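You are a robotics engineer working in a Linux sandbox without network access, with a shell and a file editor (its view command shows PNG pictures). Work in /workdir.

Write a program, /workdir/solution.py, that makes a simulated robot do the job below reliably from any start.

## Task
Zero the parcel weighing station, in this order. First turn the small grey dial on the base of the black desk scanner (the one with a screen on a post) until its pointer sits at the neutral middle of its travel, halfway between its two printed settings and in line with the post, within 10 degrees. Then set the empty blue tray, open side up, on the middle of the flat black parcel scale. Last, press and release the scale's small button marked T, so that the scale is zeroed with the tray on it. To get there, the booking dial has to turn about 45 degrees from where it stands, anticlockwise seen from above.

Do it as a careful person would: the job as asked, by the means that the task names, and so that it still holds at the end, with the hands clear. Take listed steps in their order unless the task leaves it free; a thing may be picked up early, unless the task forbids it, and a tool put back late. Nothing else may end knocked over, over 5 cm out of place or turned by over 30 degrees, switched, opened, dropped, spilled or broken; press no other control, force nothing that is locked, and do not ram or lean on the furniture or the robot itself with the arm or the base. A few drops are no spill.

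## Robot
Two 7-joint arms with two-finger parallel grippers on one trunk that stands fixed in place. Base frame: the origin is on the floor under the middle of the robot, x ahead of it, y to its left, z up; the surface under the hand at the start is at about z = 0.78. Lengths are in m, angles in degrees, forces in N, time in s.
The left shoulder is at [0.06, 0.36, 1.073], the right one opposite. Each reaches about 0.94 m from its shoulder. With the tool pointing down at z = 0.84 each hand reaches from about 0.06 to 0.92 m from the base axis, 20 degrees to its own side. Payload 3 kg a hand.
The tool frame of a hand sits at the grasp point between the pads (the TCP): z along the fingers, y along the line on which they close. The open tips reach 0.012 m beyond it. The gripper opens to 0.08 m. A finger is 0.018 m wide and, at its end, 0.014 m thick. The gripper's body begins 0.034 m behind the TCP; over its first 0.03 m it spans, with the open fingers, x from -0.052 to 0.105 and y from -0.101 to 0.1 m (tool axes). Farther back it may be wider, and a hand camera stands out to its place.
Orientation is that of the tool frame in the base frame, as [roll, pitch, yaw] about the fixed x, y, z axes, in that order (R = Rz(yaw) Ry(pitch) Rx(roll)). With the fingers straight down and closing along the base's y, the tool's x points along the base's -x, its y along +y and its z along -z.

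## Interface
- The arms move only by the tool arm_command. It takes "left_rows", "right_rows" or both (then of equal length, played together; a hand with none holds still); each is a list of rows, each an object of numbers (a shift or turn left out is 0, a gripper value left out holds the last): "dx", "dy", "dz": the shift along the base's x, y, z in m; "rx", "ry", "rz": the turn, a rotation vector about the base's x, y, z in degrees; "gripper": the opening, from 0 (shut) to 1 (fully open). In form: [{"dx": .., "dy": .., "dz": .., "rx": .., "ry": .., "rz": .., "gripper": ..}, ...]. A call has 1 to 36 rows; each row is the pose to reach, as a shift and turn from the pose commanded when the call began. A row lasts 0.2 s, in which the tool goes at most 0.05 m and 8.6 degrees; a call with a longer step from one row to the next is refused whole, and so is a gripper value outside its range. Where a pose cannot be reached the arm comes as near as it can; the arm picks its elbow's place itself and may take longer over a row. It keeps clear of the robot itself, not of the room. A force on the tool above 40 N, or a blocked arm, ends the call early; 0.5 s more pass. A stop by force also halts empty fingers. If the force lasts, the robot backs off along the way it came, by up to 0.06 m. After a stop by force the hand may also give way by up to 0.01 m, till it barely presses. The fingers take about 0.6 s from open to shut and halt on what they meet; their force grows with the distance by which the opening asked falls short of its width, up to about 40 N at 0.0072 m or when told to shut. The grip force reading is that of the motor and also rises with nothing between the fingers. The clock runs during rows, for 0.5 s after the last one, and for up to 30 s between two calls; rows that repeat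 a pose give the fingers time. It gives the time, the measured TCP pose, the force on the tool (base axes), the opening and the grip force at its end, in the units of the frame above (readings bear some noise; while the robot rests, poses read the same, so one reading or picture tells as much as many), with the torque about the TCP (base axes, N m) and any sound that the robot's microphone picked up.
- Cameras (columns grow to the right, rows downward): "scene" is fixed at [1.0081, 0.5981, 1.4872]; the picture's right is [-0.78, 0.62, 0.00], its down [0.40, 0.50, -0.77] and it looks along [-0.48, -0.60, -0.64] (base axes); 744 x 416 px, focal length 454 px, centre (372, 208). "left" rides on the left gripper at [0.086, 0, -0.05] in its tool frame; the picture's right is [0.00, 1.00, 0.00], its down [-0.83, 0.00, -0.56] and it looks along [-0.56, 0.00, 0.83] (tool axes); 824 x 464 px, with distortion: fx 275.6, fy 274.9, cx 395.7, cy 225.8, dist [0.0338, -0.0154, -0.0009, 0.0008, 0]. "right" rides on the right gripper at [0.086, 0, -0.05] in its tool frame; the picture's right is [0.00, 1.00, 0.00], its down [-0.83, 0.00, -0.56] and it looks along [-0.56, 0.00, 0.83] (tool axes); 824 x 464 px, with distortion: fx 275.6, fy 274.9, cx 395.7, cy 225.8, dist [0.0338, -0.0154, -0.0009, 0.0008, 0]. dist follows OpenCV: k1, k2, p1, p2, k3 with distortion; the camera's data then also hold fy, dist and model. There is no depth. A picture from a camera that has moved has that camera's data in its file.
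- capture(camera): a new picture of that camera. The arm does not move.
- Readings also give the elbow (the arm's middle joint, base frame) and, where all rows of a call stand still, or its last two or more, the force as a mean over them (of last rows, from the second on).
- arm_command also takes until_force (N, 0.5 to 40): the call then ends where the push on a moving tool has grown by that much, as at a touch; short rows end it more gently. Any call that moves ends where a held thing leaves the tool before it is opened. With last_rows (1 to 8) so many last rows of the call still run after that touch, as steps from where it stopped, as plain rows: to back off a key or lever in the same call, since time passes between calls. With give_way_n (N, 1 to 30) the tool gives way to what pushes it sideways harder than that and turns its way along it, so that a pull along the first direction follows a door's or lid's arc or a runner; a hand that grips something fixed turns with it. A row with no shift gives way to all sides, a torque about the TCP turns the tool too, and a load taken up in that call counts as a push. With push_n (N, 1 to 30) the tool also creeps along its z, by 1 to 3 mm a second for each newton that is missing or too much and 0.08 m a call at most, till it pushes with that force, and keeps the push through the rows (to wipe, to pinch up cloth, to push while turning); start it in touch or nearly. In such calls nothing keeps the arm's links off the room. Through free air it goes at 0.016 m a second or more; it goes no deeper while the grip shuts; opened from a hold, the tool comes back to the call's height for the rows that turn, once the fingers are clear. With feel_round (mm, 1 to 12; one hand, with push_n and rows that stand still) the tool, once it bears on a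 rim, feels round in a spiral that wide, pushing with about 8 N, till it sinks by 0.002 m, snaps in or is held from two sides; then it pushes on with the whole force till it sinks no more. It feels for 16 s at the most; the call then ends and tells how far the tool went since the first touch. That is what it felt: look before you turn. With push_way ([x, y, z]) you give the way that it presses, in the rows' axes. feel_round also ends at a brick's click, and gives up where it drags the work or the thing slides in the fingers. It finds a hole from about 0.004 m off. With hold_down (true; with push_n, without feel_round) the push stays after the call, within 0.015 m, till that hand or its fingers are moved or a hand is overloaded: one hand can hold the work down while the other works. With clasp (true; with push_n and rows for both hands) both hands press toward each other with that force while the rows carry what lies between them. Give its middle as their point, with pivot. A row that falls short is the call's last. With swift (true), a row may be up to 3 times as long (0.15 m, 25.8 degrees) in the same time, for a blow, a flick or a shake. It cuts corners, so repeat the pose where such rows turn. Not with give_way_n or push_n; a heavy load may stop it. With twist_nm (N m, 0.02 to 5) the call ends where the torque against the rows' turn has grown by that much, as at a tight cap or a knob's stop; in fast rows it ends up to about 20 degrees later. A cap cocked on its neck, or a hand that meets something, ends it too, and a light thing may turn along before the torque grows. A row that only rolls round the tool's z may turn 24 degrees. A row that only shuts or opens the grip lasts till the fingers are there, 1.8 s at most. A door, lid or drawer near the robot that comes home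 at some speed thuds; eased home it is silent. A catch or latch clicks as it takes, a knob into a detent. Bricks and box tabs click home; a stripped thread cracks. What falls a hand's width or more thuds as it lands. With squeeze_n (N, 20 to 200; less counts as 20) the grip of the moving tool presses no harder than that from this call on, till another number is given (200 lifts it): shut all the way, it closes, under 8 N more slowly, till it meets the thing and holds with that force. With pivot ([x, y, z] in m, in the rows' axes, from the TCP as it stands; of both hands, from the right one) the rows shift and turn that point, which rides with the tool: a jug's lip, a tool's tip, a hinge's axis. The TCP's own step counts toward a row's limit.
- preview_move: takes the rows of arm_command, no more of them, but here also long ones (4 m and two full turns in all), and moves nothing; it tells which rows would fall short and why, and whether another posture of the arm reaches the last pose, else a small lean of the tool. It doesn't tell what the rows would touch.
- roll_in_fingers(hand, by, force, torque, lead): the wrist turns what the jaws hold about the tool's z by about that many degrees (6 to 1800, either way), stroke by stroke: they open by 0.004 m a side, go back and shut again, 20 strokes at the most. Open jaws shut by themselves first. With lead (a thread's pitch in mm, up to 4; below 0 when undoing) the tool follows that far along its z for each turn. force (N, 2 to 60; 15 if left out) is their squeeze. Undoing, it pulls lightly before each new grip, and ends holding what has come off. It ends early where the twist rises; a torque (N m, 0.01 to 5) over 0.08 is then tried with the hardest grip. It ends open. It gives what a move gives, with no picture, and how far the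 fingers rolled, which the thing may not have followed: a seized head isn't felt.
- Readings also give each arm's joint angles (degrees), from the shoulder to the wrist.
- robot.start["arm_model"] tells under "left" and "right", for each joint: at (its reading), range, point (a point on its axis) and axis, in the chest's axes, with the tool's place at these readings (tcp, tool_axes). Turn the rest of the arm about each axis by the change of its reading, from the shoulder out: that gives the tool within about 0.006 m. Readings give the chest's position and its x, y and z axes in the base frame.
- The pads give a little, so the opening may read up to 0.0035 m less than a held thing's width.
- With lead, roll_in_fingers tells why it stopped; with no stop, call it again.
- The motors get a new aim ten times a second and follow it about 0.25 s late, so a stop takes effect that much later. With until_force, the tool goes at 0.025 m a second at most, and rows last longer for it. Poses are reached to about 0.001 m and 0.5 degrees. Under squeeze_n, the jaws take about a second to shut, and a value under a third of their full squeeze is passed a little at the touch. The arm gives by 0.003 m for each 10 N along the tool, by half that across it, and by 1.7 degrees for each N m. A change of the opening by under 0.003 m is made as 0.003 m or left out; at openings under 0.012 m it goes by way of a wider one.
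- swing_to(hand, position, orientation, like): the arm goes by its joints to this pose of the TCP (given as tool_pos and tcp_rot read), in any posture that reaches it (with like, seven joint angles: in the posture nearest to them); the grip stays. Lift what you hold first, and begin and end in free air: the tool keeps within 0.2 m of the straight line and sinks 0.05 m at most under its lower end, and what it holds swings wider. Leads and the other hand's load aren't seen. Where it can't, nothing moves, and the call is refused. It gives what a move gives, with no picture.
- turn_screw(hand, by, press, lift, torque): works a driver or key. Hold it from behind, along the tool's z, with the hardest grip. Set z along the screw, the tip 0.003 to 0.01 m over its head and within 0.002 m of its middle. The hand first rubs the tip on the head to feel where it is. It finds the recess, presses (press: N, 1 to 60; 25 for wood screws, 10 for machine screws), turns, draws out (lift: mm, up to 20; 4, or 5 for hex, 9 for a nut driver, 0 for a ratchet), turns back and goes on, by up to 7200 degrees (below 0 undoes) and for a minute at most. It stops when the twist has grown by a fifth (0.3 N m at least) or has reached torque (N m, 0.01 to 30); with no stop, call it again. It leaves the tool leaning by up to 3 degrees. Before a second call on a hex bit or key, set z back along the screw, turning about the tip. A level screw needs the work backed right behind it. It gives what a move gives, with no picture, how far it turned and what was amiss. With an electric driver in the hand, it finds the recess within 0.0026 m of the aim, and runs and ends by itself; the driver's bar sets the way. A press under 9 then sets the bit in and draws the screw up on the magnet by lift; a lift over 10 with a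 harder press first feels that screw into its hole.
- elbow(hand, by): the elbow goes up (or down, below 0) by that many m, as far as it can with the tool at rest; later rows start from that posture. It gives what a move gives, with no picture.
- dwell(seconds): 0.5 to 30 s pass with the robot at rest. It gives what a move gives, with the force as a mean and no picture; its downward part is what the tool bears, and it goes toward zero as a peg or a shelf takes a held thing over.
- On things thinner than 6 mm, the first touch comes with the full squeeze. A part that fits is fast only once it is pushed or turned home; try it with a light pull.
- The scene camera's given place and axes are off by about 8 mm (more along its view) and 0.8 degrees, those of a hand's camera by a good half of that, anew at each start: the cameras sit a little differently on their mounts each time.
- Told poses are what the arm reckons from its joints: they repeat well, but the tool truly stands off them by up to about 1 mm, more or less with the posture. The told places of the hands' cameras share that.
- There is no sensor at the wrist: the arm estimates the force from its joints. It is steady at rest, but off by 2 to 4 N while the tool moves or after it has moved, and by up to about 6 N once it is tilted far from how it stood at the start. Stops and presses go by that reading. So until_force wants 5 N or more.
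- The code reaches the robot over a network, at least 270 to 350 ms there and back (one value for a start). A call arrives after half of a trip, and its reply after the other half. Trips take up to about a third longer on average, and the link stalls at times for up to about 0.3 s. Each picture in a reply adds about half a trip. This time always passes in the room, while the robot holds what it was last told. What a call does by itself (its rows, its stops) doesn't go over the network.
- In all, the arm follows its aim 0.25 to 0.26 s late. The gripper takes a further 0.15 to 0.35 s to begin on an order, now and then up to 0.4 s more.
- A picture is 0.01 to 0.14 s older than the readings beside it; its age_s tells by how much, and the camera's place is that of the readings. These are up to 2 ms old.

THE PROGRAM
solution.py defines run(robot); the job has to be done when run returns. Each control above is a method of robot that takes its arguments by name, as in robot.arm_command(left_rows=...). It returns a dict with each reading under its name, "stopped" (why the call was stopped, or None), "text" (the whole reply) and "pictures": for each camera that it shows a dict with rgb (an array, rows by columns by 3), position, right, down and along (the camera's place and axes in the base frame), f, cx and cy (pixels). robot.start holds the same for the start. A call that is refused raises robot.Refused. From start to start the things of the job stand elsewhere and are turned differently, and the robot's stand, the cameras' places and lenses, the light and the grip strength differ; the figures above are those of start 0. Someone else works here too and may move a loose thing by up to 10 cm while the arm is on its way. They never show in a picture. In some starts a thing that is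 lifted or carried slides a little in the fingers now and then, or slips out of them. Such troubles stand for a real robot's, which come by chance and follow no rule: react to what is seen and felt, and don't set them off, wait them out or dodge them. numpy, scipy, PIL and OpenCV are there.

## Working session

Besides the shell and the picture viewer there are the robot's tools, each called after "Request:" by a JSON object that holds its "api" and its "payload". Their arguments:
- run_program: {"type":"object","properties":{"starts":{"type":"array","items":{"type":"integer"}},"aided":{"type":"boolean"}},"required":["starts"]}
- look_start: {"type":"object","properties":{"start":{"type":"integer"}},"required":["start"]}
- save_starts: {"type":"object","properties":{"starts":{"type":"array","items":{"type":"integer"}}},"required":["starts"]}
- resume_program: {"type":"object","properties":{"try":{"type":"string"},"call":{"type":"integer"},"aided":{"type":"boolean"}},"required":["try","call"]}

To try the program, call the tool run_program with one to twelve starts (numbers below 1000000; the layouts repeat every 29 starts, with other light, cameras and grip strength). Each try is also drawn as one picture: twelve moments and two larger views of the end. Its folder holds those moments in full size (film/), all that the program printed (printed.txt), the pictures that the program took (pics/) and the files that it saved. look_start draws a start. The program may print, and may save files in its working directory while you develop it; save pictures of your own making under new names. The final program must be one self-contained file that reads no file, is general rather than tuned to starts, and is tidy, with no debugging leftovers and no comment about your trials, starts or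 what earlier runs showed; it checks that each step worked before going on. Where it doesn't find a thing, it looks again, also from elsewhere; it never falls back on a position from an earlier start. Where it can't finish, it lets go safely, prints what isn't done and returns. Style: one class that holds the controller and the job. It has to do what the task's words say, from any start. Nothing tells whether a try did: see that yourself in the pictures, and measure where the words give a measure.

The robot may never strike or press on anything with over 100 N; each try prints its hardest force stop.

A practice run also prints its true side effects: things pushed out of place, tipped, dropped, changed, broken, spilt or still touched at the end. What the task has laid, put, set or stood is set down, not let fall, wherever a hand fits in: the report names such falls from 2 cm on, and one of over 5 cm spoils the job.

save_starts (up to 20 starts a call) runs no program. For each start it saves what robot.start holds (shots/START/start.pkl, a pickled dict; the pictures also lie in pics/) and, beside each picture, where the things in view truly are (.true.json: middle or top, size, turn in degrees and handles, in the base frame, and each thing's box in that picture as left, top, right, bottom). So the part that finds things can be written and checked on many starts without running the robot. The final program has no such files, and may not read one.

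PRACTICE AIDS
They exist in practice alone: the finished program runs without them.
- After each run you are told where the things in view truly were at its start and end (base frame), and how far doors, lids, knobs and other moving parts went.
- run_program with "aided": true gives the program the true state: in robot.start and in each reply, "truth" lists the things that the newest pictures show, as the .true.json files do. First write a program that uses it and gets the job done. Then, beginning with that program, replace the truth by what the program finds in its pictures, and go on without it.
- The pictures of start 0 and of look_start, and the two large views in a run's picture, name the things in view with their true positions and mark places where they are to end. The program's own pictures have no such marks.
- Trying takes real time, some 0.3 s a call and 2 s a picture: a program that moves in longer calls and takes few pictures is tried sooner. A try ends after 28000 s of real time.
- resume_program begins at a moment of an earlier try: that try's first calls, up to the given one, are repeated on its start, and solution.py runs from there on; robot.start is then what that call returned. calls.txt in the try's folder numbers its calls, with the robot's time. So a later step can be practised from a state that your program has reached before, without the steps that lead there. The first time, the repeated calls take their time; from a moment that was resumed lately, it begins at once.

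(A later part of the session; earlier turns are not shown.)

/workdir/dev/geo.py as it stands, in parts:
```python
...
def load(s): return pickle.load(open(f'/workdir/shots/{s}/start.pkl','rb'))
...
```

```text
truly, at the start (base frame, m): booking dial middle [0.915, 0.13, 0.819], turned to 45.0 degrees (shut -45.0, open 45.0); weighing tray middle [0.324, -0.278, 0.795], turned -140.0 degrees; parcel scale pan top [0.688, 0.13, 0.808], turned -90.0 degrees; parcel scale tare button middle [0.555, 0.049, 0.809], slid to -0.0 (shut 0.0, open 0.002); ink pad middle [0.643, -0.21, 0.787], turned -90.0 degrees; delivery card middle [0.53, -0.11, 0.78], turned -90.0 degrees; rubber stamp middle [0.67, -0.08, 0.819], turned -90.0 degrees; ink pad lid middle [0.716, -0.21, 0.784], turned to 178.0 degrees (shut 0.0, open 178.0); stained parcel middle [0.34, -0.05, 0.832], turned -90.0 degrees; mailing bag middle [0.565, 0.391, 0.793], turned -164.0 degrees; print key middle [0.848, -0.15, 0.858], slid to -0.0 (shut 0.0, open 0.003); parcel scale middle [0.67, 0.13, 0.794], turned -90.0 degrees; printer power switch middle [0.847, -0.07, 0.859], turned to -12.0 degrees (shut -12.0, open 12.0); printer lid latch middle [0.883, -0.155, 0.864], slid to -0.0 (shut 0.0, open 0.006); scanner trigger middle [0.909, -0.3, 0.885], slid to -0.0 (shut 0.0, open 0.004); hand scanner middle [0.911, -0.3, 0.866], turned -90.0 degrees
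truly, at the end (base frame, m): booking dial middle [0.915, 0.13, 0.819], turned to 1.4 degrees (shut -45.0, open 45.0); weighing tray middle [0.688, 0.13, 0.823], turned -90.0 degrees; parcel scale pan top [0.688, 0.13, 0.808], turned -90.0 degrees; parcel scale tare button middle [0.555, 0.049, 0.809], slid to -0.0 (shut 0.0, open 0.002); parcel scale middle [0.67, 0.13, 0.794], turned -90.0 degrees; rubber stamp middle [0.67, -0.08, 0.819], turned -90.0 degrees; delivery card middle [0.53, -0.11, 0.78], turned -90.0 degrees; stained parcel middle [0.34, -0.05, 0.832], turned -90.0 degrees; mailing bag middle [0.565, 0.391, 0.793], turned -164.0 degrees; printer power switch middle [0.847, -0.07, 0.859], turned to -12.0 degrees (shut -12.0, open 12.0); desk scanner middle [0.839, 0.13, 1.032], turned -90.0 degrees; ink pad middle [0.643, -0.21, 0.787], turned -90.0 degrees; clear key middle [0.925, 0.035, 0.813], slid to -0.0 (shut 0.0, open 0.003); print key middle [0.848, -0.15, 0.858], slid to -0.0 (shut 0.0, open 0.003); scanner power switch middle [0.925, 0.225, 0.814], turned to -12.0 degrees (shut -12.0, open 12.0); ink pad lid middle [0.716, -0.21, 0.784], turned to 178.0 degrees (shut 0.0, open 178.0)
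truly, parts that move: booking dial turns from -45 (shut) to 45 (open) degrees: 45 at the start, 1.3 to 45 on the way, 1.4 at the end; parcel scale tare button slides from 0 (shut) to 2 (open) mm: -0 at the start, -0 to 1.5 on the way, -0 at the end; ink pad lid turns from 0 (shut) to 178 (open) degrees: 178 at the start, 178 to 178 on the way, 178 at the end; print key slides from 0 (shut) to 3 (open) mm: -0 at the start, -0 to -0 on the way, -0 at the end; printer power switch turns from -12 (shut) to 12 (open) degrees: -12 at the start, -12 to -12 on the way, -12 at the end; printer lid latch slides from 0 (shut) to 6 (open) mm: -0 at the start, -0 to -0 on the way, -0 at the end; scanner trigger slides from 0 (shut) to 4 (open) mm: -0 at the start, -0 to -0 on the way, -0 at the end; clear key slides from 0 (shut) to 3 (open) mm: -0 at the start, -0 to -0 on the way, -0 at the end
89.5] F [-0.7, -0.5, -0.6] T [-0.15, 0.17, -0.09] w 0.0024 30.1 q [25.4, 28.4, -2.4, 118.6, 2.1, 32.9, -68.9] stop stopped in row 5 (left hand): the force on the tool changed by as much as was asked; the commanded pose now lies on the row's line, as far along as the tool got pics []
    ["stopped in row 5 (left hand): the force on the tool changed by as much as was asked; the commanded pose now lies on the row's line, as far along as the tool got"]
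    weighing tray ([0.688, 0.13, 0.823], -90.0, 0, [0.808, 0.838], None)
t 77.9 left [0.6028, 0.1299, 0.8278] [179.9, 0.0, 89.5] F [-0.2, -0.7, -1.2] T [0.16, 0.15, -0.03] w 0.0405 0.1 q [25.4, 28.4, -2.4, 118.6, 2.1, 32.9, -68.9] stop None pics []
    weighing tray ([0.688, 0.13, 0.823], -90.0, 0, [0.808, 0.838], None)
t 79.8 left [0.6023, 0.1306, 0.8972] [179.9, 0.0, 89.6] F [0.5, 1.5, -1.0] T [-0.09, 0.2, -0.14] w 0.0405 0.1 q [25.2, 20.3, -2.3, 118.9, 1.2, 40.7, -68.3] stop None pics []
    weighing tray ([0.688, 0.13, 0.823], -90.0, 0, [0.808, 0.838], None)
t 81.9 left [0.5552, 0.0991, 0.9508] [-179.9, -0.1, 45.0] F [-0.1, 0.2, -1.9] T [0.05, 0.04, -0.14] w 0.0 20.9 q [22.3, 10.8, 5.6, 123.7, -1.7, 45.6, -106.0] stop None pics []
t 84.2 left [0.5839, 0.1086, 0.9493] [-179.8, -22.0, -0.2] F [-0.5, 1.5, 0.5] T [-0.24, -0.05, -0.03] w 0.0 21.1 q [21.3, 9.5, 3.8, 132.4, -29.1, 20.5, -129.5] stop None pics []
t 86.2 left [0.5565, 0.0486, 0.8504] [-179.9, 0.3, 0.5] F [0.6, 2.1, -0.7] T [-0.11, 0.17, -0.13] w 0.0 21.6 q [20.3, 25.9, 11.8, 119.1, -8.6, 36.1, -141.6] stop None pics []
t 89.0 left [0.5551, 0.0493, 0.8213] [179.9, -0.1, 0.1] F [-2.2, -1.0, 1.7] T [0.24, 0.0, 0.07] w 0.0 21.4 q [20.6, 29.2, 11.2, 119.4, -10.3, 32.1, -140.8] stop stopped in row 10 (left hand): the force on the tool changed by as much as was asked; the commanded pose now lies on the row's line, as far along as the tool got pics []
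    ['heard: click', "stopped in row 10 (left hand): the force on the tool changed by as much as was asked; the commanded pose now lies on the row's line, as far along as the tool got"]
    parcel scale tare button ([0.555, 0.049, 0.808], None, None, None, 0.0015)
t 90.7 left [0.5546, 0.0491, 0.8694] [179.9, -0.1, 0.2] F [0.0, -0.8, -2.4] T [0.03, -0.03, -0.07] w 0.0 21.5 q [19.1, 23.3, 13.1, 120.0, -8.5, 37.3, -141.9] stop None pics []
t 92.1 left [0.5856, 0.1094, 0.9506] [-179.8, -22.0, 0.0] F [-2.0, 0.8, -2.7] T [-0.01, -0.3, -0.18] w 0.0 20.9 q [21.1, 9.4, 3.9, 132.2, -29.0, 20.7, -129.5] stop None pics []

start 11: the program ran to its end; ended at 92 s after 57 calls; force stops 0; side effects: none; picture: runs/006_start11/film.png
truly, at the start (base frame, m): booking dial middle [0.915, 0.23, 0.819], turned to 45.0 degrees (shut -45.0, open 45.0); weighing tray middle [0.38, -0.182, 0.795], turned 92.0 degrees; parcel scale pan top [0.688, 0.23, 0.808], turned -90.0 degrees; parcel scale tare button middle [0.555, 0.149, 0.809], slid to -0.0 (shut 0.0, open 0.002); delivery card middle [0.53, -0.01, 0.78], turned -90.0 degrees; ink pad middle [0.644, -0.11, 0.787], turned -90.0 degrees; rubber stamp middle [0.67, 0.02, 0.819], turned -90.0 degrees; stained parcel middle [0.34, 0.05, 0.832], turned -90.0 degrees; ink pad lid middle [0.716, -0.11, 0.784], turned to 178.0 degrees (shut 0.0, open 178.0); parcel scale middle [0.67, 0.23, 0.794], turned -90.0 degrees; print key middle [0.848, -0.05, 0.858], slid to -0.0 (shut 0.0, open 0.003); mailing bag middle [0.565, 0.491, 0.793], turned -164.0 degrees; printer power switch middle [0.847, 0.03, 0.859], turned to -12.0 degrees (shut -12.0, open 12.0)
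truly, at the end (base frame, m): booking dial middle [0.915, 0.23, 0.819], turned to 2.0 degrees (shut -45.0, open 45.0); weighing tray middle [0.688, 0.23, 0.823], turned 90.0 degrees; parcel scale pan top [0.688, 0.23, 0.808], turned -90.0 degrees; parcel scale tare button middle [0.555, 0.149, 0.809], slid to -0.0 (shut 0.0, open 0.002); parcel scale middle [0.67, 0.23, 0.794], turned -90.0 degrees; rubber stamp middle [0.67, 0.02, 0.819], turned -90.0 degrees; delivery card middle [0.53, -0.01, 0.78], turned -90.0 degrees; stained parcel middle [0.34, 0.05, 0.832], turned -90.0 degrees; mailing bag middle [0.565, 0.491, 0.793], turned -164.0 degrees; printer power switch middle [0.847, 0.03, 0.859], turned to -12.0 degrees (shut -12.0, open 12.0); desk scanner middle [0.839, 0.23, 1.032], turned -90.0 degrees; ink pad middle [0.644, -0.11, 0.787], turned -90.0 degrees; clear key middle [0.925, 0.135, 0.813], slid to -0.0 (shut 0.0, open 0.003); print key middle [0.848, -0.05, 0.858], slid to -0.0 (shut 0.0, open 0.003); ink pad lid middle [0.716, -0.11, 0.784], turned to 178.0 degrees (shut 0.0, open 178.0); scanner power switch middle [0.924, 0.325, 0.814], turned to -12.0 degrees (shut -12.0, open 12.0)
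truly, parts that move: booking dial turns from -45 (shut) to 45 (open) degrees: 45 at the start, 2 to 45 on the way, 2 at the end; parcel scale tare button slides from 0 (shut) to 2 (open) mm: -0 at the start, -0 to 1.5 on the way, -0 at the end; ink pad lid turns from 0 (shut) to 178 (open) degrees: 178 at the start, 178 to 178 on the way, 178 at the end; print key slides from 0 (shut) to 3 (open) mm: -0 at the start, -0 to -0 on the way, -0 at the end; printer power switch turns from -12 (shut) to 12 (open) degrees: -12 at the start, -12 to -12 on the way, -12 at the end; clear key slides from 0 (shut) to 3 (open) mm: -0 at the start, -0 to -0 on the way, -0 at the end; scanner power switch turns from -12 (shut) to 12 (open) degrees: -12 at the start, -12 to -12 on the way, -12 at the end; printer lid latch slides from 0 (shut) to 6 (open) mm: -0 at the start, -0 to -0 on the way, -0 at the end
 [180.0, 0.1, 90.1] F [0.3, 1.7, -1.2] T [-0.26, 0.18, -0.08] w 0.0022 44.3 q [18.4, 24.5, -4.6, 125.6, 4.0, 29.9, -79.2] stop stopped in row 5 (left hand): the force on the tool changed by as much as was asked; the commanded pose now lies on the row's line, as far along as the tool got pics []
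    ["stopped in row 5 (left hand): the force on the tool changed by as much as was asked; the commanded pose now lies on the row's line, as far along as the tool got"]
    weighing tray ([0.688, 0.231, 0.823], 90.0, 0, [0.808, 0.838], None)
t 76.3 left [0.6016, 0.2298, 0.8278] [180.0, 0.1, 90.1] F [-0.2, 1.6, 0.3] T [-0.27, 0.04, -0.01] w 0.0403 0.1 q [18.4, 24.5, -4.6, 125.6, 4.0, 29.9, -79.2] stop None pics []
    weighing tray ([0.688, 0.23, 0.823], 90.0, 0, [0.808, 0.838], None)
t 78.2 left [0.602, 0.23, 0.8981] [180.0, 0.1, 90.1] F [0.3, 0.4, -0.6] T [-0.17, 0.08, -0.03] w 0.0403 0.1 q [18.5, 15.9, -5.0, 125.7, 2.3, 38.4, -78.1] stop None pics []
    weighing tray ([0.688, 0.23, 0.823], 90.0, 0, [0.808, 0.838], None)
t 80.5 left [0.5553, 0.1988, 0.9499] [179.8, -0.1, 44.8] F [-1.7, -0.1, -0.9] T [-0.08, -0.19, 0.0] w 0.0 31.4 q [16.5, 4.9, 1.5, 132.0, -0.1, 42.9, -117.1] stop None pics []
t 82.8 left [0.5848, 0.2095, 0.9501] [-179.9, -21.8, -0.1] F [-0.4, -0.3, 0.6] T [-0.14, 0.01, 0.0] w 0.0 31.2 q [14.3, 4.2, 0.5, 140.7, -21.6, 15.0, -145.4] stop None pics []
t 85.0 left [0.5546, 0.1482, 0.8495] [-179.9, -0.1, 0.1] F [-0.6, 1.2, 0.1] T [-0.17, -0.12, 0.09] w 0.0 31.1 q [14.0, 19.5, 8.8, 129.9, -5.9, 31.0, -152.5] stop None pics []
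t 87.8 left [0.555, 0.1493, 0.8213] [-179.9, -0.1, 0.1] F [-0.6, 0.1, 3.6] T [-0.09, -0.04, 0.03] w 0.0 32.0 q [16.2, 23.3, 6.4, 129.5, -5.7, 27.4, -152.8] stop stopped in row 10 (left hand): the force on the tool changed by as much as was asked; the commanded pose now lies on the row's line, as far along as the tool got pics []
    ['heard: click', "stopped in row 10 (left hand): the force on the tool changed by as much as was asked; the commanded pose now lies on the row's line, as far along as the tool got"]
    parcel scale tare button ([0.555, 0.149, 0.808], None, None, None, 0.0015)
t 89.4 left [0.5549, 0.1493, 0.8693] [-179.9, -0.1, 0.1] F [-1.1, 0.4, -0.9] T [-0.15, 0.02, 0.01] w 0.0 31.4 q [15.0, 16.8, 7.8, 130.0, -4.3, 33.3, -153.7] stop None pics []
t 90.9 left [0.5854, 0.2085, 0.9506] [179.9, -22.1, 0.0] F [0.3, 0.5, 0.3] T [-0.11, 0.15, -0.06] w 0.0 30.8 q [14.3, 4.2, 0.5, 140.6, -22.0, 14.7, -144.9] stop None pics []

start 12: the program ran to its end; ended at 92 s after 57 calls; force stops 0; side effects: none; picture: runs/006_start12/film.png
truly, at the start (base frame, m): booking dial middle [0.965, 0.18, 0.819], turned to 45.0 degrees (shut -45.0, open 45.0); weighing tray middle [0.376, -0.234, 0.795], turned -123.0 degrees; parcel scale pan top [0.738, 0.18, 0.808], turned -90.0 degrees; parcel scale tare button middle [0.605, 0.099, 0.809], slid to -0.0 (shut 0.0, open 0.002); ink pad middle [0.694, -0.16, 0.787], turned -90.0 degrees; rubber stamp middle [0.72, -0.03, 0.819], turned -90.0 degrees; ink pad lid middle [0.766, -0.16, 0.784], turned to 178.0 degrees (shut 0.0, open 178.0); delivery card middle [0.58, -0.06, 0.78], turned -90.0 degrees; print key middle [0.898, -0.1, 0.858], slid to -0.0 (shut 0.0, open 0.003); printer power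 switch middle [0.897, -0.02, 0.859], turned to -12.0 degrees (shut -12.0, open 12.0); printer lid latch middle [0.933, -0.105, 0.864], slid to -0.0 (shut 0.0, open 0.006); mailing bag middle [0.615, 0.441, 0.793], turned -164.0 degrees; scanner trigger middle [0.959, -0.25, 0.885], slid to -0.0 (shut 0.0, open 0.004); hand scanner middle [0.962, -0.25, 0.866], turned -90.0 degrees; label printer middle [0.946, -0.06, 0.82], turned -90.0 degrees; stained parcel middle [0.39, 0.0, 0.832], turned -90.0 degrees
truly, at the end (base frame, m): booking dial middle [0.965, 0.18, 0.819], turned to 1.8 degrees (shut -45.0, open 45.0); weighing tray middle [0.778, 0.183, 0.823], turned -90.0 degrees; parcel scale pan top [0.738, 0.18, 0.808], turned -90.0 degrees; parcel scale tare button middle [0.605, 0.099, 0.809], slid to -0.0 (shut 0.0, open 0.002); parcel scale middle [0.72, 0.18, 0.794], turned -90.0 degrees; rubber stamp middle [0.72, -0.03, 0.819], turned -90.0 degrees; delivery card middle [0.58, -0.06, 0.78], turned -90.0 degrees; stained parcel middle [0.39, 0.0, 0.832], turned -90.0 degrees; mailing bag middle [0.615, 0.441, 0.793], turned -164.0 degrees; printer power switch middle [0.897, -0.02, 0.859], turned to -12.0 degrees (shut -12.0, open 12.0); desk scanner middle [0.889, 0.18, 1.032], turned -90.0 degrees; ink pad middle [0.694, -0.16, 0.787], turned -90.0 degrees; clear key middle [0.975, 0.085, 0.813], slid to -0.0 (shut 0.0, open 0.003); print key middle [0.898, -0.1, 0.858], slid to -0.0 (shut 0.0, open 0.003); scanner power switch middle [0.974, 0.275, 0.814], turned to -12.0 degrees (shut -12.0, open 12.0); ink pad lid middle [0.766, -0.16, 0.784], turned to 178.0 degrees (shut 0.0, open 178.0)
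truly, parts that move: booking dial turns from -45 (shut) to 45 (open) degrees: 45 at the start, 1.8 to 45 on the way, 1.8 at the end; parcel scale tare button slides from 0 (shut) to 2 (open) mm: -0 at the start, -0 to 1.4 on the way, -0 at the end; ink pad lid turns from 0 (shut) to 178 (open) degrees: 178 at the start, 178 to 178 on the way, 178 at the end; print key slides from 0 (shut) to 3 (open) mm: -0 at the start, -0 to -0 on the way, -0 at the end; printer power switch turns from -12 (shut) to 12 (open) degrees: -12 at the start, -12 to -12 on the way, -12 at the end; printer lid latch slides from 0 (shut) to 6 (open) mm: -0 at the start, -0 to -0 on the way, -0 at the end; scanner trigger slides from 0 (shut) to 4 (open) mm: -0 at the start, -0 to -0 on the way, -0 at the end; clear key slides from 0 (shut) to 3 (open) mm: -0 at the start, -0 to -0 on the way, -0 at the end
, 0.0, 89.9] F [-0.3, -0.9, 0.8] T [0.01, 0.05, -0.09] w 0.0026 36.0 q [21.5, 32.0, -4.6, 112.3, 3.9, 35.1, -75.7] stop stopped in row 5 (left hand): the force on the tool changed by as much as was asked; the commanded pose now lies on the row's line, as far along as the tool got pics []
    ["stopped in row 5 (left hand): the force on the tool changed by as much as was asked; the commanded pose now lies on the row's line, as far along as the tool got"]
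    weighing tray ([0.738, 0.181, 0.823], -90.0, 0, [0.808, 0.838], None)
t 77.2 left [0.6522, 0.1795, 0.8283] [180.0, -0.1, 89.9] F [-0.5, -0.6, 0.8] T [0.14, 0.0, 0.07] w 0.0406 0.1 q [21.4, 32.2, -4.6, 111.7, 4.0, 36.2, -75.8] stop None pics []
    weighing tray ([0.739, 0.181, 0.823], -90.0, 0, [0.808, 0.838], None)
t 79.1 left [0.6517, 0.1798, 0.8982] [179.2, 0.0, 89.9] F [-0.2, -1.4, 0.5] T [0.23, 0.09, 0.07] w 0.0406 0.0 q [21.5, 24.3, -4.8, 112.6, 2.6, 42.5, -74.8] stop None pics []
    weighing tray ([0.739, 0.181, 0.823], -90.0, 0, [0.808, 0.838], None)
t 81.1 left [0.6048, 0.149, 0.9501] [179.8, -0.1, 45.2] F [0.3, -0.7, -0.2] T [0.1, 0.12, -0.12] w 0.0 24.5 q [17.7, 14.4, 3.6, 118.6, -1.2, 46.8, -112.8] stop None pics []
t 83.3 left [0.6349, 0.1583, 0.9496] [-179.6, -22.0, -0.2] F [-1.2, -2.2, 0.5] T [0.12, -0.05, 0.15] w 0.0 24.9 q [15.8, 13.1, 3.0, 127.8, -23.7, 19.8, -140.5] stop None pics []
t 85.2 left [0.6052, 0.0993, 0.8506] [-179.9, 0.3, 0.2] F [1.0, -0.4, 1.3] T [0.17, 0.25, -0.04] w 0.0 24.5 q [15.8, 28.1, 9.8, 115.0, -7.6, 37.7, -149.2] stop None pics []
t 88.0 left [0.6052, 0.0998, 0.8211] [179.8, 0.0, -0.2] F [-0.6, -1.5, 2.9] T [0.44, -0.06, 0.01] w 0.0 24.6 q [15.8, 31.5, 9.6, 115.0, -8.7, 34.1, -148.9] stop stopped in row 10 (left hand): the force on the tool changed by as much as was asked; the commanded pose now lies on the row's line, as far along as the tool got pics []
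    ['heard: click', "stopped in row 10 (left hand): the force on the tool changed by as much as was asked; the commanded pose now lies on the row's line, as far along as the tool got"]
    parcel scale tare button ([0.605, 0.099, 0.808], None, None, None, 0.0014)
t 89.6 left [0.605, 0.0987, 0.8692] [179.8, 0.0, -0.2] F [0.4, -1.8, -0.1] T [0.23, 0.09, -0.22] w 0.0 24.9 q [14.6, 26.0, 11.2, 115.5, -7.5, 39.2, -149.7] stop None pics []
t 91.0 left [0.635, 0.1586, 0.9504] [-179.8, -22.0, 0.2] F [-0.9, -1.4, -2.7] T [0.44, -0.29, -0.08] w 0.0 25.1 q [15.8, 13.0, 3.0, 127.8, -23.4, 19.9, -140.5] stop None pics []

start 13: the program ran to its end; ended at 92 s after 57 calls; force stops 0; side effects: none; picture: runs/006_start13/film.png
truly, at the start (base frame, m): booking dial middle [0.965, 0.18, 0.819], turned to 45.0 degrees (shut -45.0, open 45.0); weighing tray middle [0.357, -0.234, 0.795], turned 69.0 degrees; parcel scale pan top [0.738, 0.18, 0.808], turned -90.0 degrees; parcel scale tare button middle [0.605, 0.099, 0.809], slid to -0.0 (shut 0.0, open 0.002); parcel scale middle [0.72, 0.18, 0.794], turned -90.0 degrees; mailing bag middle [0.615, 0.441, 0.793], turned -164.0 degrees; ink pad middle [0.693, -0.16, 0.787], turned -90.0 degrees; desk scanner middle [0.889, 0.18, 1.032], turned -90.0 degrees; ink pad lid middle [0.766, -0.16, 0.784], turned to 178.0 degrees (shut 0.0, open 178.0); scanner trigger middle [0.959, -0.25, 0.885], slid to -0.0 (shut 0.0, open 0.004); print key middle [0.898, -0.1, 0.858], slid to -0.0 (shut 0.0, open 0.003); rubber stamp middle [0.72, -0.03, 0.819], turned -90.0 degrees; mailing bag middle [0.879, 0.432, 0.796], turned -104.0 degrees; delivery card middle [0.58, -0.06, 0.78], turned -90.0 degrees; hand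 scanner middle [0.961, -0.25, 0.866], turned -90.0 degrees; printer lid latch middle [0.933, -0.105, 0.864], slid to -0.0 (shut 0.0, open 0.006)
truly, at the end (base frame, m): booking dial middle [0.965, 0.18, 0.819], turned to -1.0 degrees (shut -45.0, open 45.0); weighing tray middle [0.768, 0.174, 0.823], turned 90.0 degrees; parcel scale pan top [0.738, 0.18, 0.808], turned -90.0 degrees; parcel scale tare button middle [0.605, 0.099, 0.809], slid to -0.0 (shut 0.0, open 0.002); parcel scale middle [0.72, 0.18, 0.794], turned -90.0 degrees; rubber stamp middle [0.72, -0.03, 0.819], turned -90.0 degrees; delivery card middle [0.58, -0.06, 0.78], turned -90.0 degrees; stained parcel middle [0.39, 0.0, 0.832], turned -90.0 degrees; mailing bag middle [0.615, 0.441, 0.793], turned -164.0 degrees; printer power switch middle [0.897, -0.02, 0.859], turned to -12.0 degrees (shut -12.0, open 12.0); desk scanner middle [0.889, 0.18, 1.032], turned -90.0 degrees; ink pad middle [0.693, -0.16, 0.787], turned -90.0 degrees; clear key middle [0.975, 0.085, 0.813], slid to -0.0 (shut 0.0, open 0.003); print key middle [0.898, -0.1, 0.858], slid to -0.0 (shut 0.0, open 0.003); ink pad lid middle [0.766, -0.16, 0.784], turned to 178.0 degrees (shut 0.0, open 178.0); scanner power switch middle [0.975, 0.275, 0.814], turned to -12.0 degrees (shut -12.0, open 12.0)
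truly, parts that move: booking dial turns from -45 (shut) to 45 (open) degrees: 45 at the start, -1 to 45 on the way, -1 at the end; parcel scale tare button slides from 0 (shut) to 2 (open) mm: -0 at the start, -0 to 1.5 on the way, -0 at the end; ink pad lid turns from 0 (shut) to 178 (open) degrees: 178 at the start, 178 to 178 on the way, 178 at the end; scanner trigger slides from 0 (shut) to 4 (open) mm: -0 at the start, -0 to -0 on the way, -0 at the end; print key slides from 0 (shut) to 3 (open) mm: -0 at the start, -0 to -0 on the way, -0 at the end; printer lid latch slides from 0 (shut) to 6 (open) mm: -0 at the start, -0 to -0 on the way, -0 at the end; printer power switch turns from -12 (shut) to 12 (open) degrees: -12 at the start, -12 to -12 on the way, -12 at the end; clear key slides from 0 (shut) to 3 (open) mm: -0 at the start, -0 to -0 on the way, -0 at the end
0.915], 91.0, 0, [0.899, 0.931], None)
t 72.1 left [0.6521, 0.1801, 0.851] [-179.8, 0.1, 90.0] F [0.8, 0.1, -0.4] T [0.03, 0.38, 0.07] w 0.0022 40.7 q [28.1, 30.1, -11.6, 111.8, 9.5, 39.1, -79.4] stop None pics []
    weighing tray ([0.738, 0.18, 0.846], 90.0, 0, [0.83, 0.862], None)
t 74.6 left [0.6523, 0.1802, 0.8272] [179.9, -0.2, 90.0] F [0.1, 0.3, 1.1] T [-0.36, 0.14, -0.02] w 0.0022 40.8 q [27.7, 32.8, -11.0, 111.6, 9.7, 36.4, -79.4] stop None pics []
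    weighing tray ([0.738, 0.18, 0.823], 90.0, 0, [0.808, 0.838], None)
t 76.6 left [0.6522, 0.1799, 0.8252] [179.9, -0.2, 90.0] F [0.4, 1.1, -0.4] T [0.03, 0.06, 0.04] w 0.0403 0.0 q [27.7, 33.1, -10.9, 111.5, 9.8, 36.3, -79.4] stop None pics []
    weighing tray ([0.738, 0.179, 0.823], 90.0, 0, [0.808, 0.838], None)
t 78.5 left [0.6523, 0.1804, 0.8973] [180.0, -0.2, 90.0] F [0.1, 0.7, 0.0] T [0.0, 0.15, -0.07] w 0.0403 0.0 q [30.1, 25.3, -13.9, 111.7, 8.3, 43.9, -78.5] stop None pics []
    weighing tray ([0.738, 0.179, 0.823], 90.0, 0, [0.808, 0.838], None)
t 80.7 left [0.6048, 0.1484, 0.9499] [179.9, -0.3, 44.6] F [0.3, 1.4, -1.0] T [0.11, 0.16, -0.07] w 0.0 29.3 q [27.1, 14.5, -6.1, 118.6, 1.7, 46.8, -115.4] stop None pics []
t 83.0 left [0.6349, 0.1594, 0.9503] [-179.9, -21.7, 0.0] F [0.2, 1.9, 0.5] T [-0.01, -0.1, -0.24] w 0.0 29.1 q [24.4, 13.0, -5.4, 128.0, -18.0, 19.4, -144.7] stop None pics []
t 85.2 left [0.6053, 0.0996, 0.8498] [180.0, -0.2, 0.3] F [0.5, 0.6, -0.1] T [0.13, 0.22, -0.06] w 0.0 29.0 q [23.1, 27.7, 2.4, 115.5, -2.0, 36.7, -152.8] stop None pics []
t 88.0 left [0.6051, 0.0988, 0.8211] [179.8, 0.1, -0.1] F [0.3, 1.1, 2.3] T [-0.07, -0.03, -0.12] w 0.0 29.1 q [22.6, 31.1, 3.0, 115.0, -2.3, 33.9, -153.0] stop stopped in row 10 (left hand): the force on the tool changed by as much as was asked; the commanded pose now lies on the row's line, as far along as the tool got pics []
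    ['heard: click', "stopped in row 10 (left hand): the force on the tool changed by as much as was asked; the commanded pose now lies on the row's line, as far along as the tool got"]
    parcel scale tare button ([0.605, 0.099, 0.808], None, None, None, 0.0015)
t 89.6 left [0.6052, 0.0992, 0.8694] [179.8, 0.1, -0.1] F [1.4, 0.5, -2.1] T [0.1, 0.19, -0.14] w 0.0 29.0 q [21.8, 25.5, 3.8, 115.5, -2.2, 39.1, -153.1] stop None pics []
t 91.0 left [0.6348, 0.1591, 0.9499] [179.9, -21.8, -0.1] F [-0.8, 1.2, -0.1] T [0.02, -0.16, -0.14] w 0.0 29.2 q [23.6, 13.0, -4.7, 128.2, -18.3, 19.0, -144.7] stop None pics []
```

```bash
cd /workdir; ls runs
```

```text
003_start1
004_start1
005_start1
006_start10
006_start11
006_start12
006_start13
006_start2
006_start3
006_start4
006_start5
006_start6
006_start7
006_start8
006_start9
```

```bash
cd /workdir; python3 - <<'E'
import pickle,re
for s in range(2,14):
    L=pickle.load(open(f'runs/006_start{s}/log.pkl','rb'))
    out=[];prev=None
    for n,c,r in L:
        t=[t for t in r['truth'] if t['name']=='weighing tray']
        if t:
            cur=(t[0]['centre'],t[0]['yaw'])
            if cur!=prev and n not in('lift','over'): out.append(f"{n}:{cur}")
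            prev=cur
    print(s,' '.join(out))
    txt=open(f'runs/006_start{s}/printed.txt').read()
    print('    ',set(re.sub(r'row \d+','row',m)[:90] for m in re.findall(r"^    \[.*",txt,re.M)), 'tilt',re.findall(r"weighing tray \(\[[^\]]*\], [-\d.]+, (\d+)",txt))
E
grep -E "^t " runs/006_start4/printed.txt | sed -E 's/F \[.*q /q /; s/stop.*//' | sed -n 8,26p
```

```text
2 survey:([0.365, -0.17, 0.795], -175.0) placed:([0.735, 0.231, 0.823], 90.0)
     {'    ["stopped in row (left hand): the force on the tool changed by as much as was asked; t', '    [\'heard: click\', "stopped in row (left hand): the force on the tool changed by as much'} tilt ['0', '0', '0', '0', '0', '0', '3', '3', '2', '3', '3', '0', '0', '0']
3 survey:([0.316, -0.133, 0.795], 164.0) hover:([0.365, -0.16, 0.795], 163.0) placed:([0.687, 0.229, 0.823], 90.0)
     {'    [\'heard: click\', "stopped in row (left hand): the force on the tool changed by as much'} tilt ['0', '0', '0', '0', '0', '0', '0', '0', '0', '0', '0', '0', '0', '0']
4 survey:([0.287, -0.166, 0.795], -53.0) hover:([0.317, -0.17, 0.795], -52.0) placed:([0.689, 0.234, 0.823], -90.0)
     {'    ["stopped in row (left hand): the force on the tool changed by as much as was asked; t', '    [\'heard: click\', "stopped in row (left hand): the force on the tool changed by as much'} tilt ['0', '0', '0', '0', '0', '0', '2', '2', '2', '2', '3', '0', '0', '0']
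5 survey:([0.351, -0.216, 0.795], 11.0) placed:([0.688, 0.18, 0.823], -90.0) end:([0.712, 0.162, 0.823], -90.0)
     {'    ["stopped in row (left hand): the force on the tool changed by as much as was asked; t', '    [\'heard: click\', "stopped in row (left hand): the force on the tool changed by as much'} tilt ['0', '0', '0', '0', '0', '0', '1', '0', '1', '0', '1', '0', '0', '0']
6 survey:([0.321, -0.264, 0.795], 4.0) placed:([0.687, 0.18, 0.823], -90.0)
     {'    [\'heard: click\', "stopped in row (left hand): the force on the tool changed by as much'} tilt ['0', '0', '0', '0', '0', '0', '0', '0', '0', '0', '0', '0', '0', '0']
7 survey:([0.39, -0.184, 0.795], 1.0) placed:([0.689, 0.23, 0.823], -90.0)
     {'    ["stopped in row (left hand): the force on the tool changed by as much as was asked; t', '    [\'heard: click\', "stopped in row (left hand): the force on the tool changed by as much'} tilt ['0', '0', '0', '0', '0', '0', '0', '0', '1', '0', '0', '0', '0', '0']
8 survey:([0.313, -0.172, 0.795], -162.0) placed:([0.689, 0.229, 0.823], 90.0)
     {'    ["stopped in row (left hand): the force on the tool changed by as much as was asked; t', '    [\'heard: click\', "stopped in row (left hand): the force on the tool changed by as much'} tilt ['0', '0', '0', '0', '0', '0', '0', '0', '1', '0', '0', '0', '0', '0']
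9 survey:([0.329, -0.169, 0.795], 7.0) placed:([0.689, 0.181, 0.823], -90.0)
     {'    [\'heard: click\', "stopped in row (left hand): the force on the tool changed by as much'} tilt ['0', '0', '0', '0', '0', '0', '2', '1', '1', '1', '1', '0', '0', '0']
10 survey:([0.324, -0.278, 0.795], -140.0) placed:([0.688, 0.13, 0.823], -90.0)
     {'    ["stopped in row (left hand): the force on the tool changed by as much as was asked; t', '    [\'heard: click\', "stopped in row (left hand): the force on the tool changed by as much'} tilt ['0', '0', '0', '0', '0', '0', '0', '0', '0', '0', '0', '0', '0', '0']
11 survey:([0.38, -0.182, 0.795], 92.0) placed:([0.688, 0.23, 0.823], 90.0)
     {'    ["stopped in row (left hand): the force on the tool changed by as much as was asked; t', '    [\'heard: click\', "stopped in row (left hand): the force on the tool changed by as much'} tilt ['0', '0', '0', '0', '0', '0', '0', '0', '0', '0', '0', '0', '0', '0']
12 survey:([0.376, -0.234, 0.795], -123.0) placed:([0.739, 0.181, 0.823], -90.0) end:([0.778, 0.183, 0.823], -90.0)
     {'    ["stopped in row (left hand): the force on the tool changed by as much as was asked; t', '    [\'heard: click\', "stopped in row (left hand): the force on the tool changed by as much'} tilt ['0', '0', '0', '0', '0', '0', '1', '1', '1', '1', '1', '0', '0', '0']
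13 survey:([0.357, -0.234, 0.795], 69.0) placed:([0.738, 0.179, 0.823], 90.0) end:([0.768, 0.174, 0.823], 90.0)
     {'    [\'heard: click\', "stopped in row (left hand): the force on the tool changed by as much'} tilt ['0', '0', '0', '0', '0', '0', '0', '0', '1', '0', '0', '0', '0', '0']
t 19.2 left [0.8051, 0.2298, 0.9004] [179.8, -37.6, 0.4] q [19.1, 39.4, -11.6, 103.2, -13.7, 1.2, -153.6] 
t 21.7 left [0.8799, 0.2306, 0.8653] [180.0, -45.2, 0.2] q [18.4, 56.1, -13.6, 83.0, -9.8, -2.6, -154.5] 
t 24.4 left [0.8986, 0.2296, 0.8358] [-180.0, -45.1, -0.3] q [16.1, 63.0, -11.8, 74.2, -10.4, -0.9, -154.9] 
t 25.7 left [0.8977, 0.225, 0.8357] [179.9, -45.2, 0.3] q [17.3, 63.2, -13.0, 74.1, -9.9, -0.7, -153.7] 
t 28.3 left [0.891, 0.2156, 0.8358] [-179.6, -44.7, -0.5] q [18.7, 62.1, -13.7, 76.0, -10.2, -0.9, -153.0] 
t 30.0 left [0.8977, 0.2307, 0.836] [-179.9, -45.2, -0.3] q [16.1, 62.8, -12.0, 74.6, -11.0, -1.1, -154.2] 
t 32.9 left [0.8966, 0.2298, 0.836] [179.6, -45.0, 0.6] q [16.4, 62.6, -12.2, 74.8, -10.8, -1.0, -153.6] 
t 34.5 left [0.8965, 0.2297, 0.836] [-179.8, -45.2, -0.3] q [16.4, 62.7, -12.3, 74.9, -11.1, -1.3, -153.9] 
t 36.2 left [0.8804, 0.2305, 0.8646] [179.8, -44.7, 0.4] q [17.7, 56.0, -13.0, 82.8, -12.0, -1.9, -152.9] 
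t 38.8 left [0.7197, 0.2293, 0.9206] [180.0, -22.4, -0.1] q [14.8, 24.8, -3.8, 115.9, -9.1, 17.5, -160.4] 
t 41.1 left [0.5202, 0.2002, 0.9792] [179.8, 0.1, 40.1] q [22.4, -3.2, -3.2, 137.1, 0.0, 46.0, -120.8] 
t 44.2 left [0.5197, -0.1704, 1.0708] [-179.9, -23.6, 90.1] q [52.4, 52.4, 3.2, 36.8, -16.8, 109.8, -38.2] 
t 46.2 left [0.43, -0.1688, 1.0693] [180.0, -24.0, 89.5] q [54.6, 33.0, 6.6, 69.8, -15.3, 98.4, -29.1] 
t 48.3 left [0.3408, -0.1708, 1.0712] [-180.0, -24.0, 90.2] q [57.8, 24.2, 9.7, 83.3, -12.9, 95.2, -21.0] 
t 50.5 left [0.2179, -0.2177, 0.9995] [-179.9, -0.4, 89.9] q [59.6, 13.5, 16.0, 112.3, -4.5, 55.2, -12.3] 
t 54.7 left [0.2185, -0.2181, 0.9499] [-179.8, -0.1, 127.1] q [6.8, 64.9, 86.3, 109.9, -67.1, 78.3, 60.5] 
t 56.7 left [0.2178, -0.2173, 0.8496] [-179.9, 0.1, 127.0] q [9.6, 70.6, 76.8, 111.0, -75.7, 71.2, 63.0] 
t 58.4 left [0.2492, -0.2229, 0.8504] [-179.7, -0.4, 127.9] q [9.2, 70.6, 76.0, 107.6, -74.4, 71.4, 59.6] 
t 60.1 left [0.2494, -0.223, 0.8001] [-180.0, 0.2, 127.9] q [11.1, 73.9, 71.4, 106.7, -79.1, 68.0, 60.9] 
```

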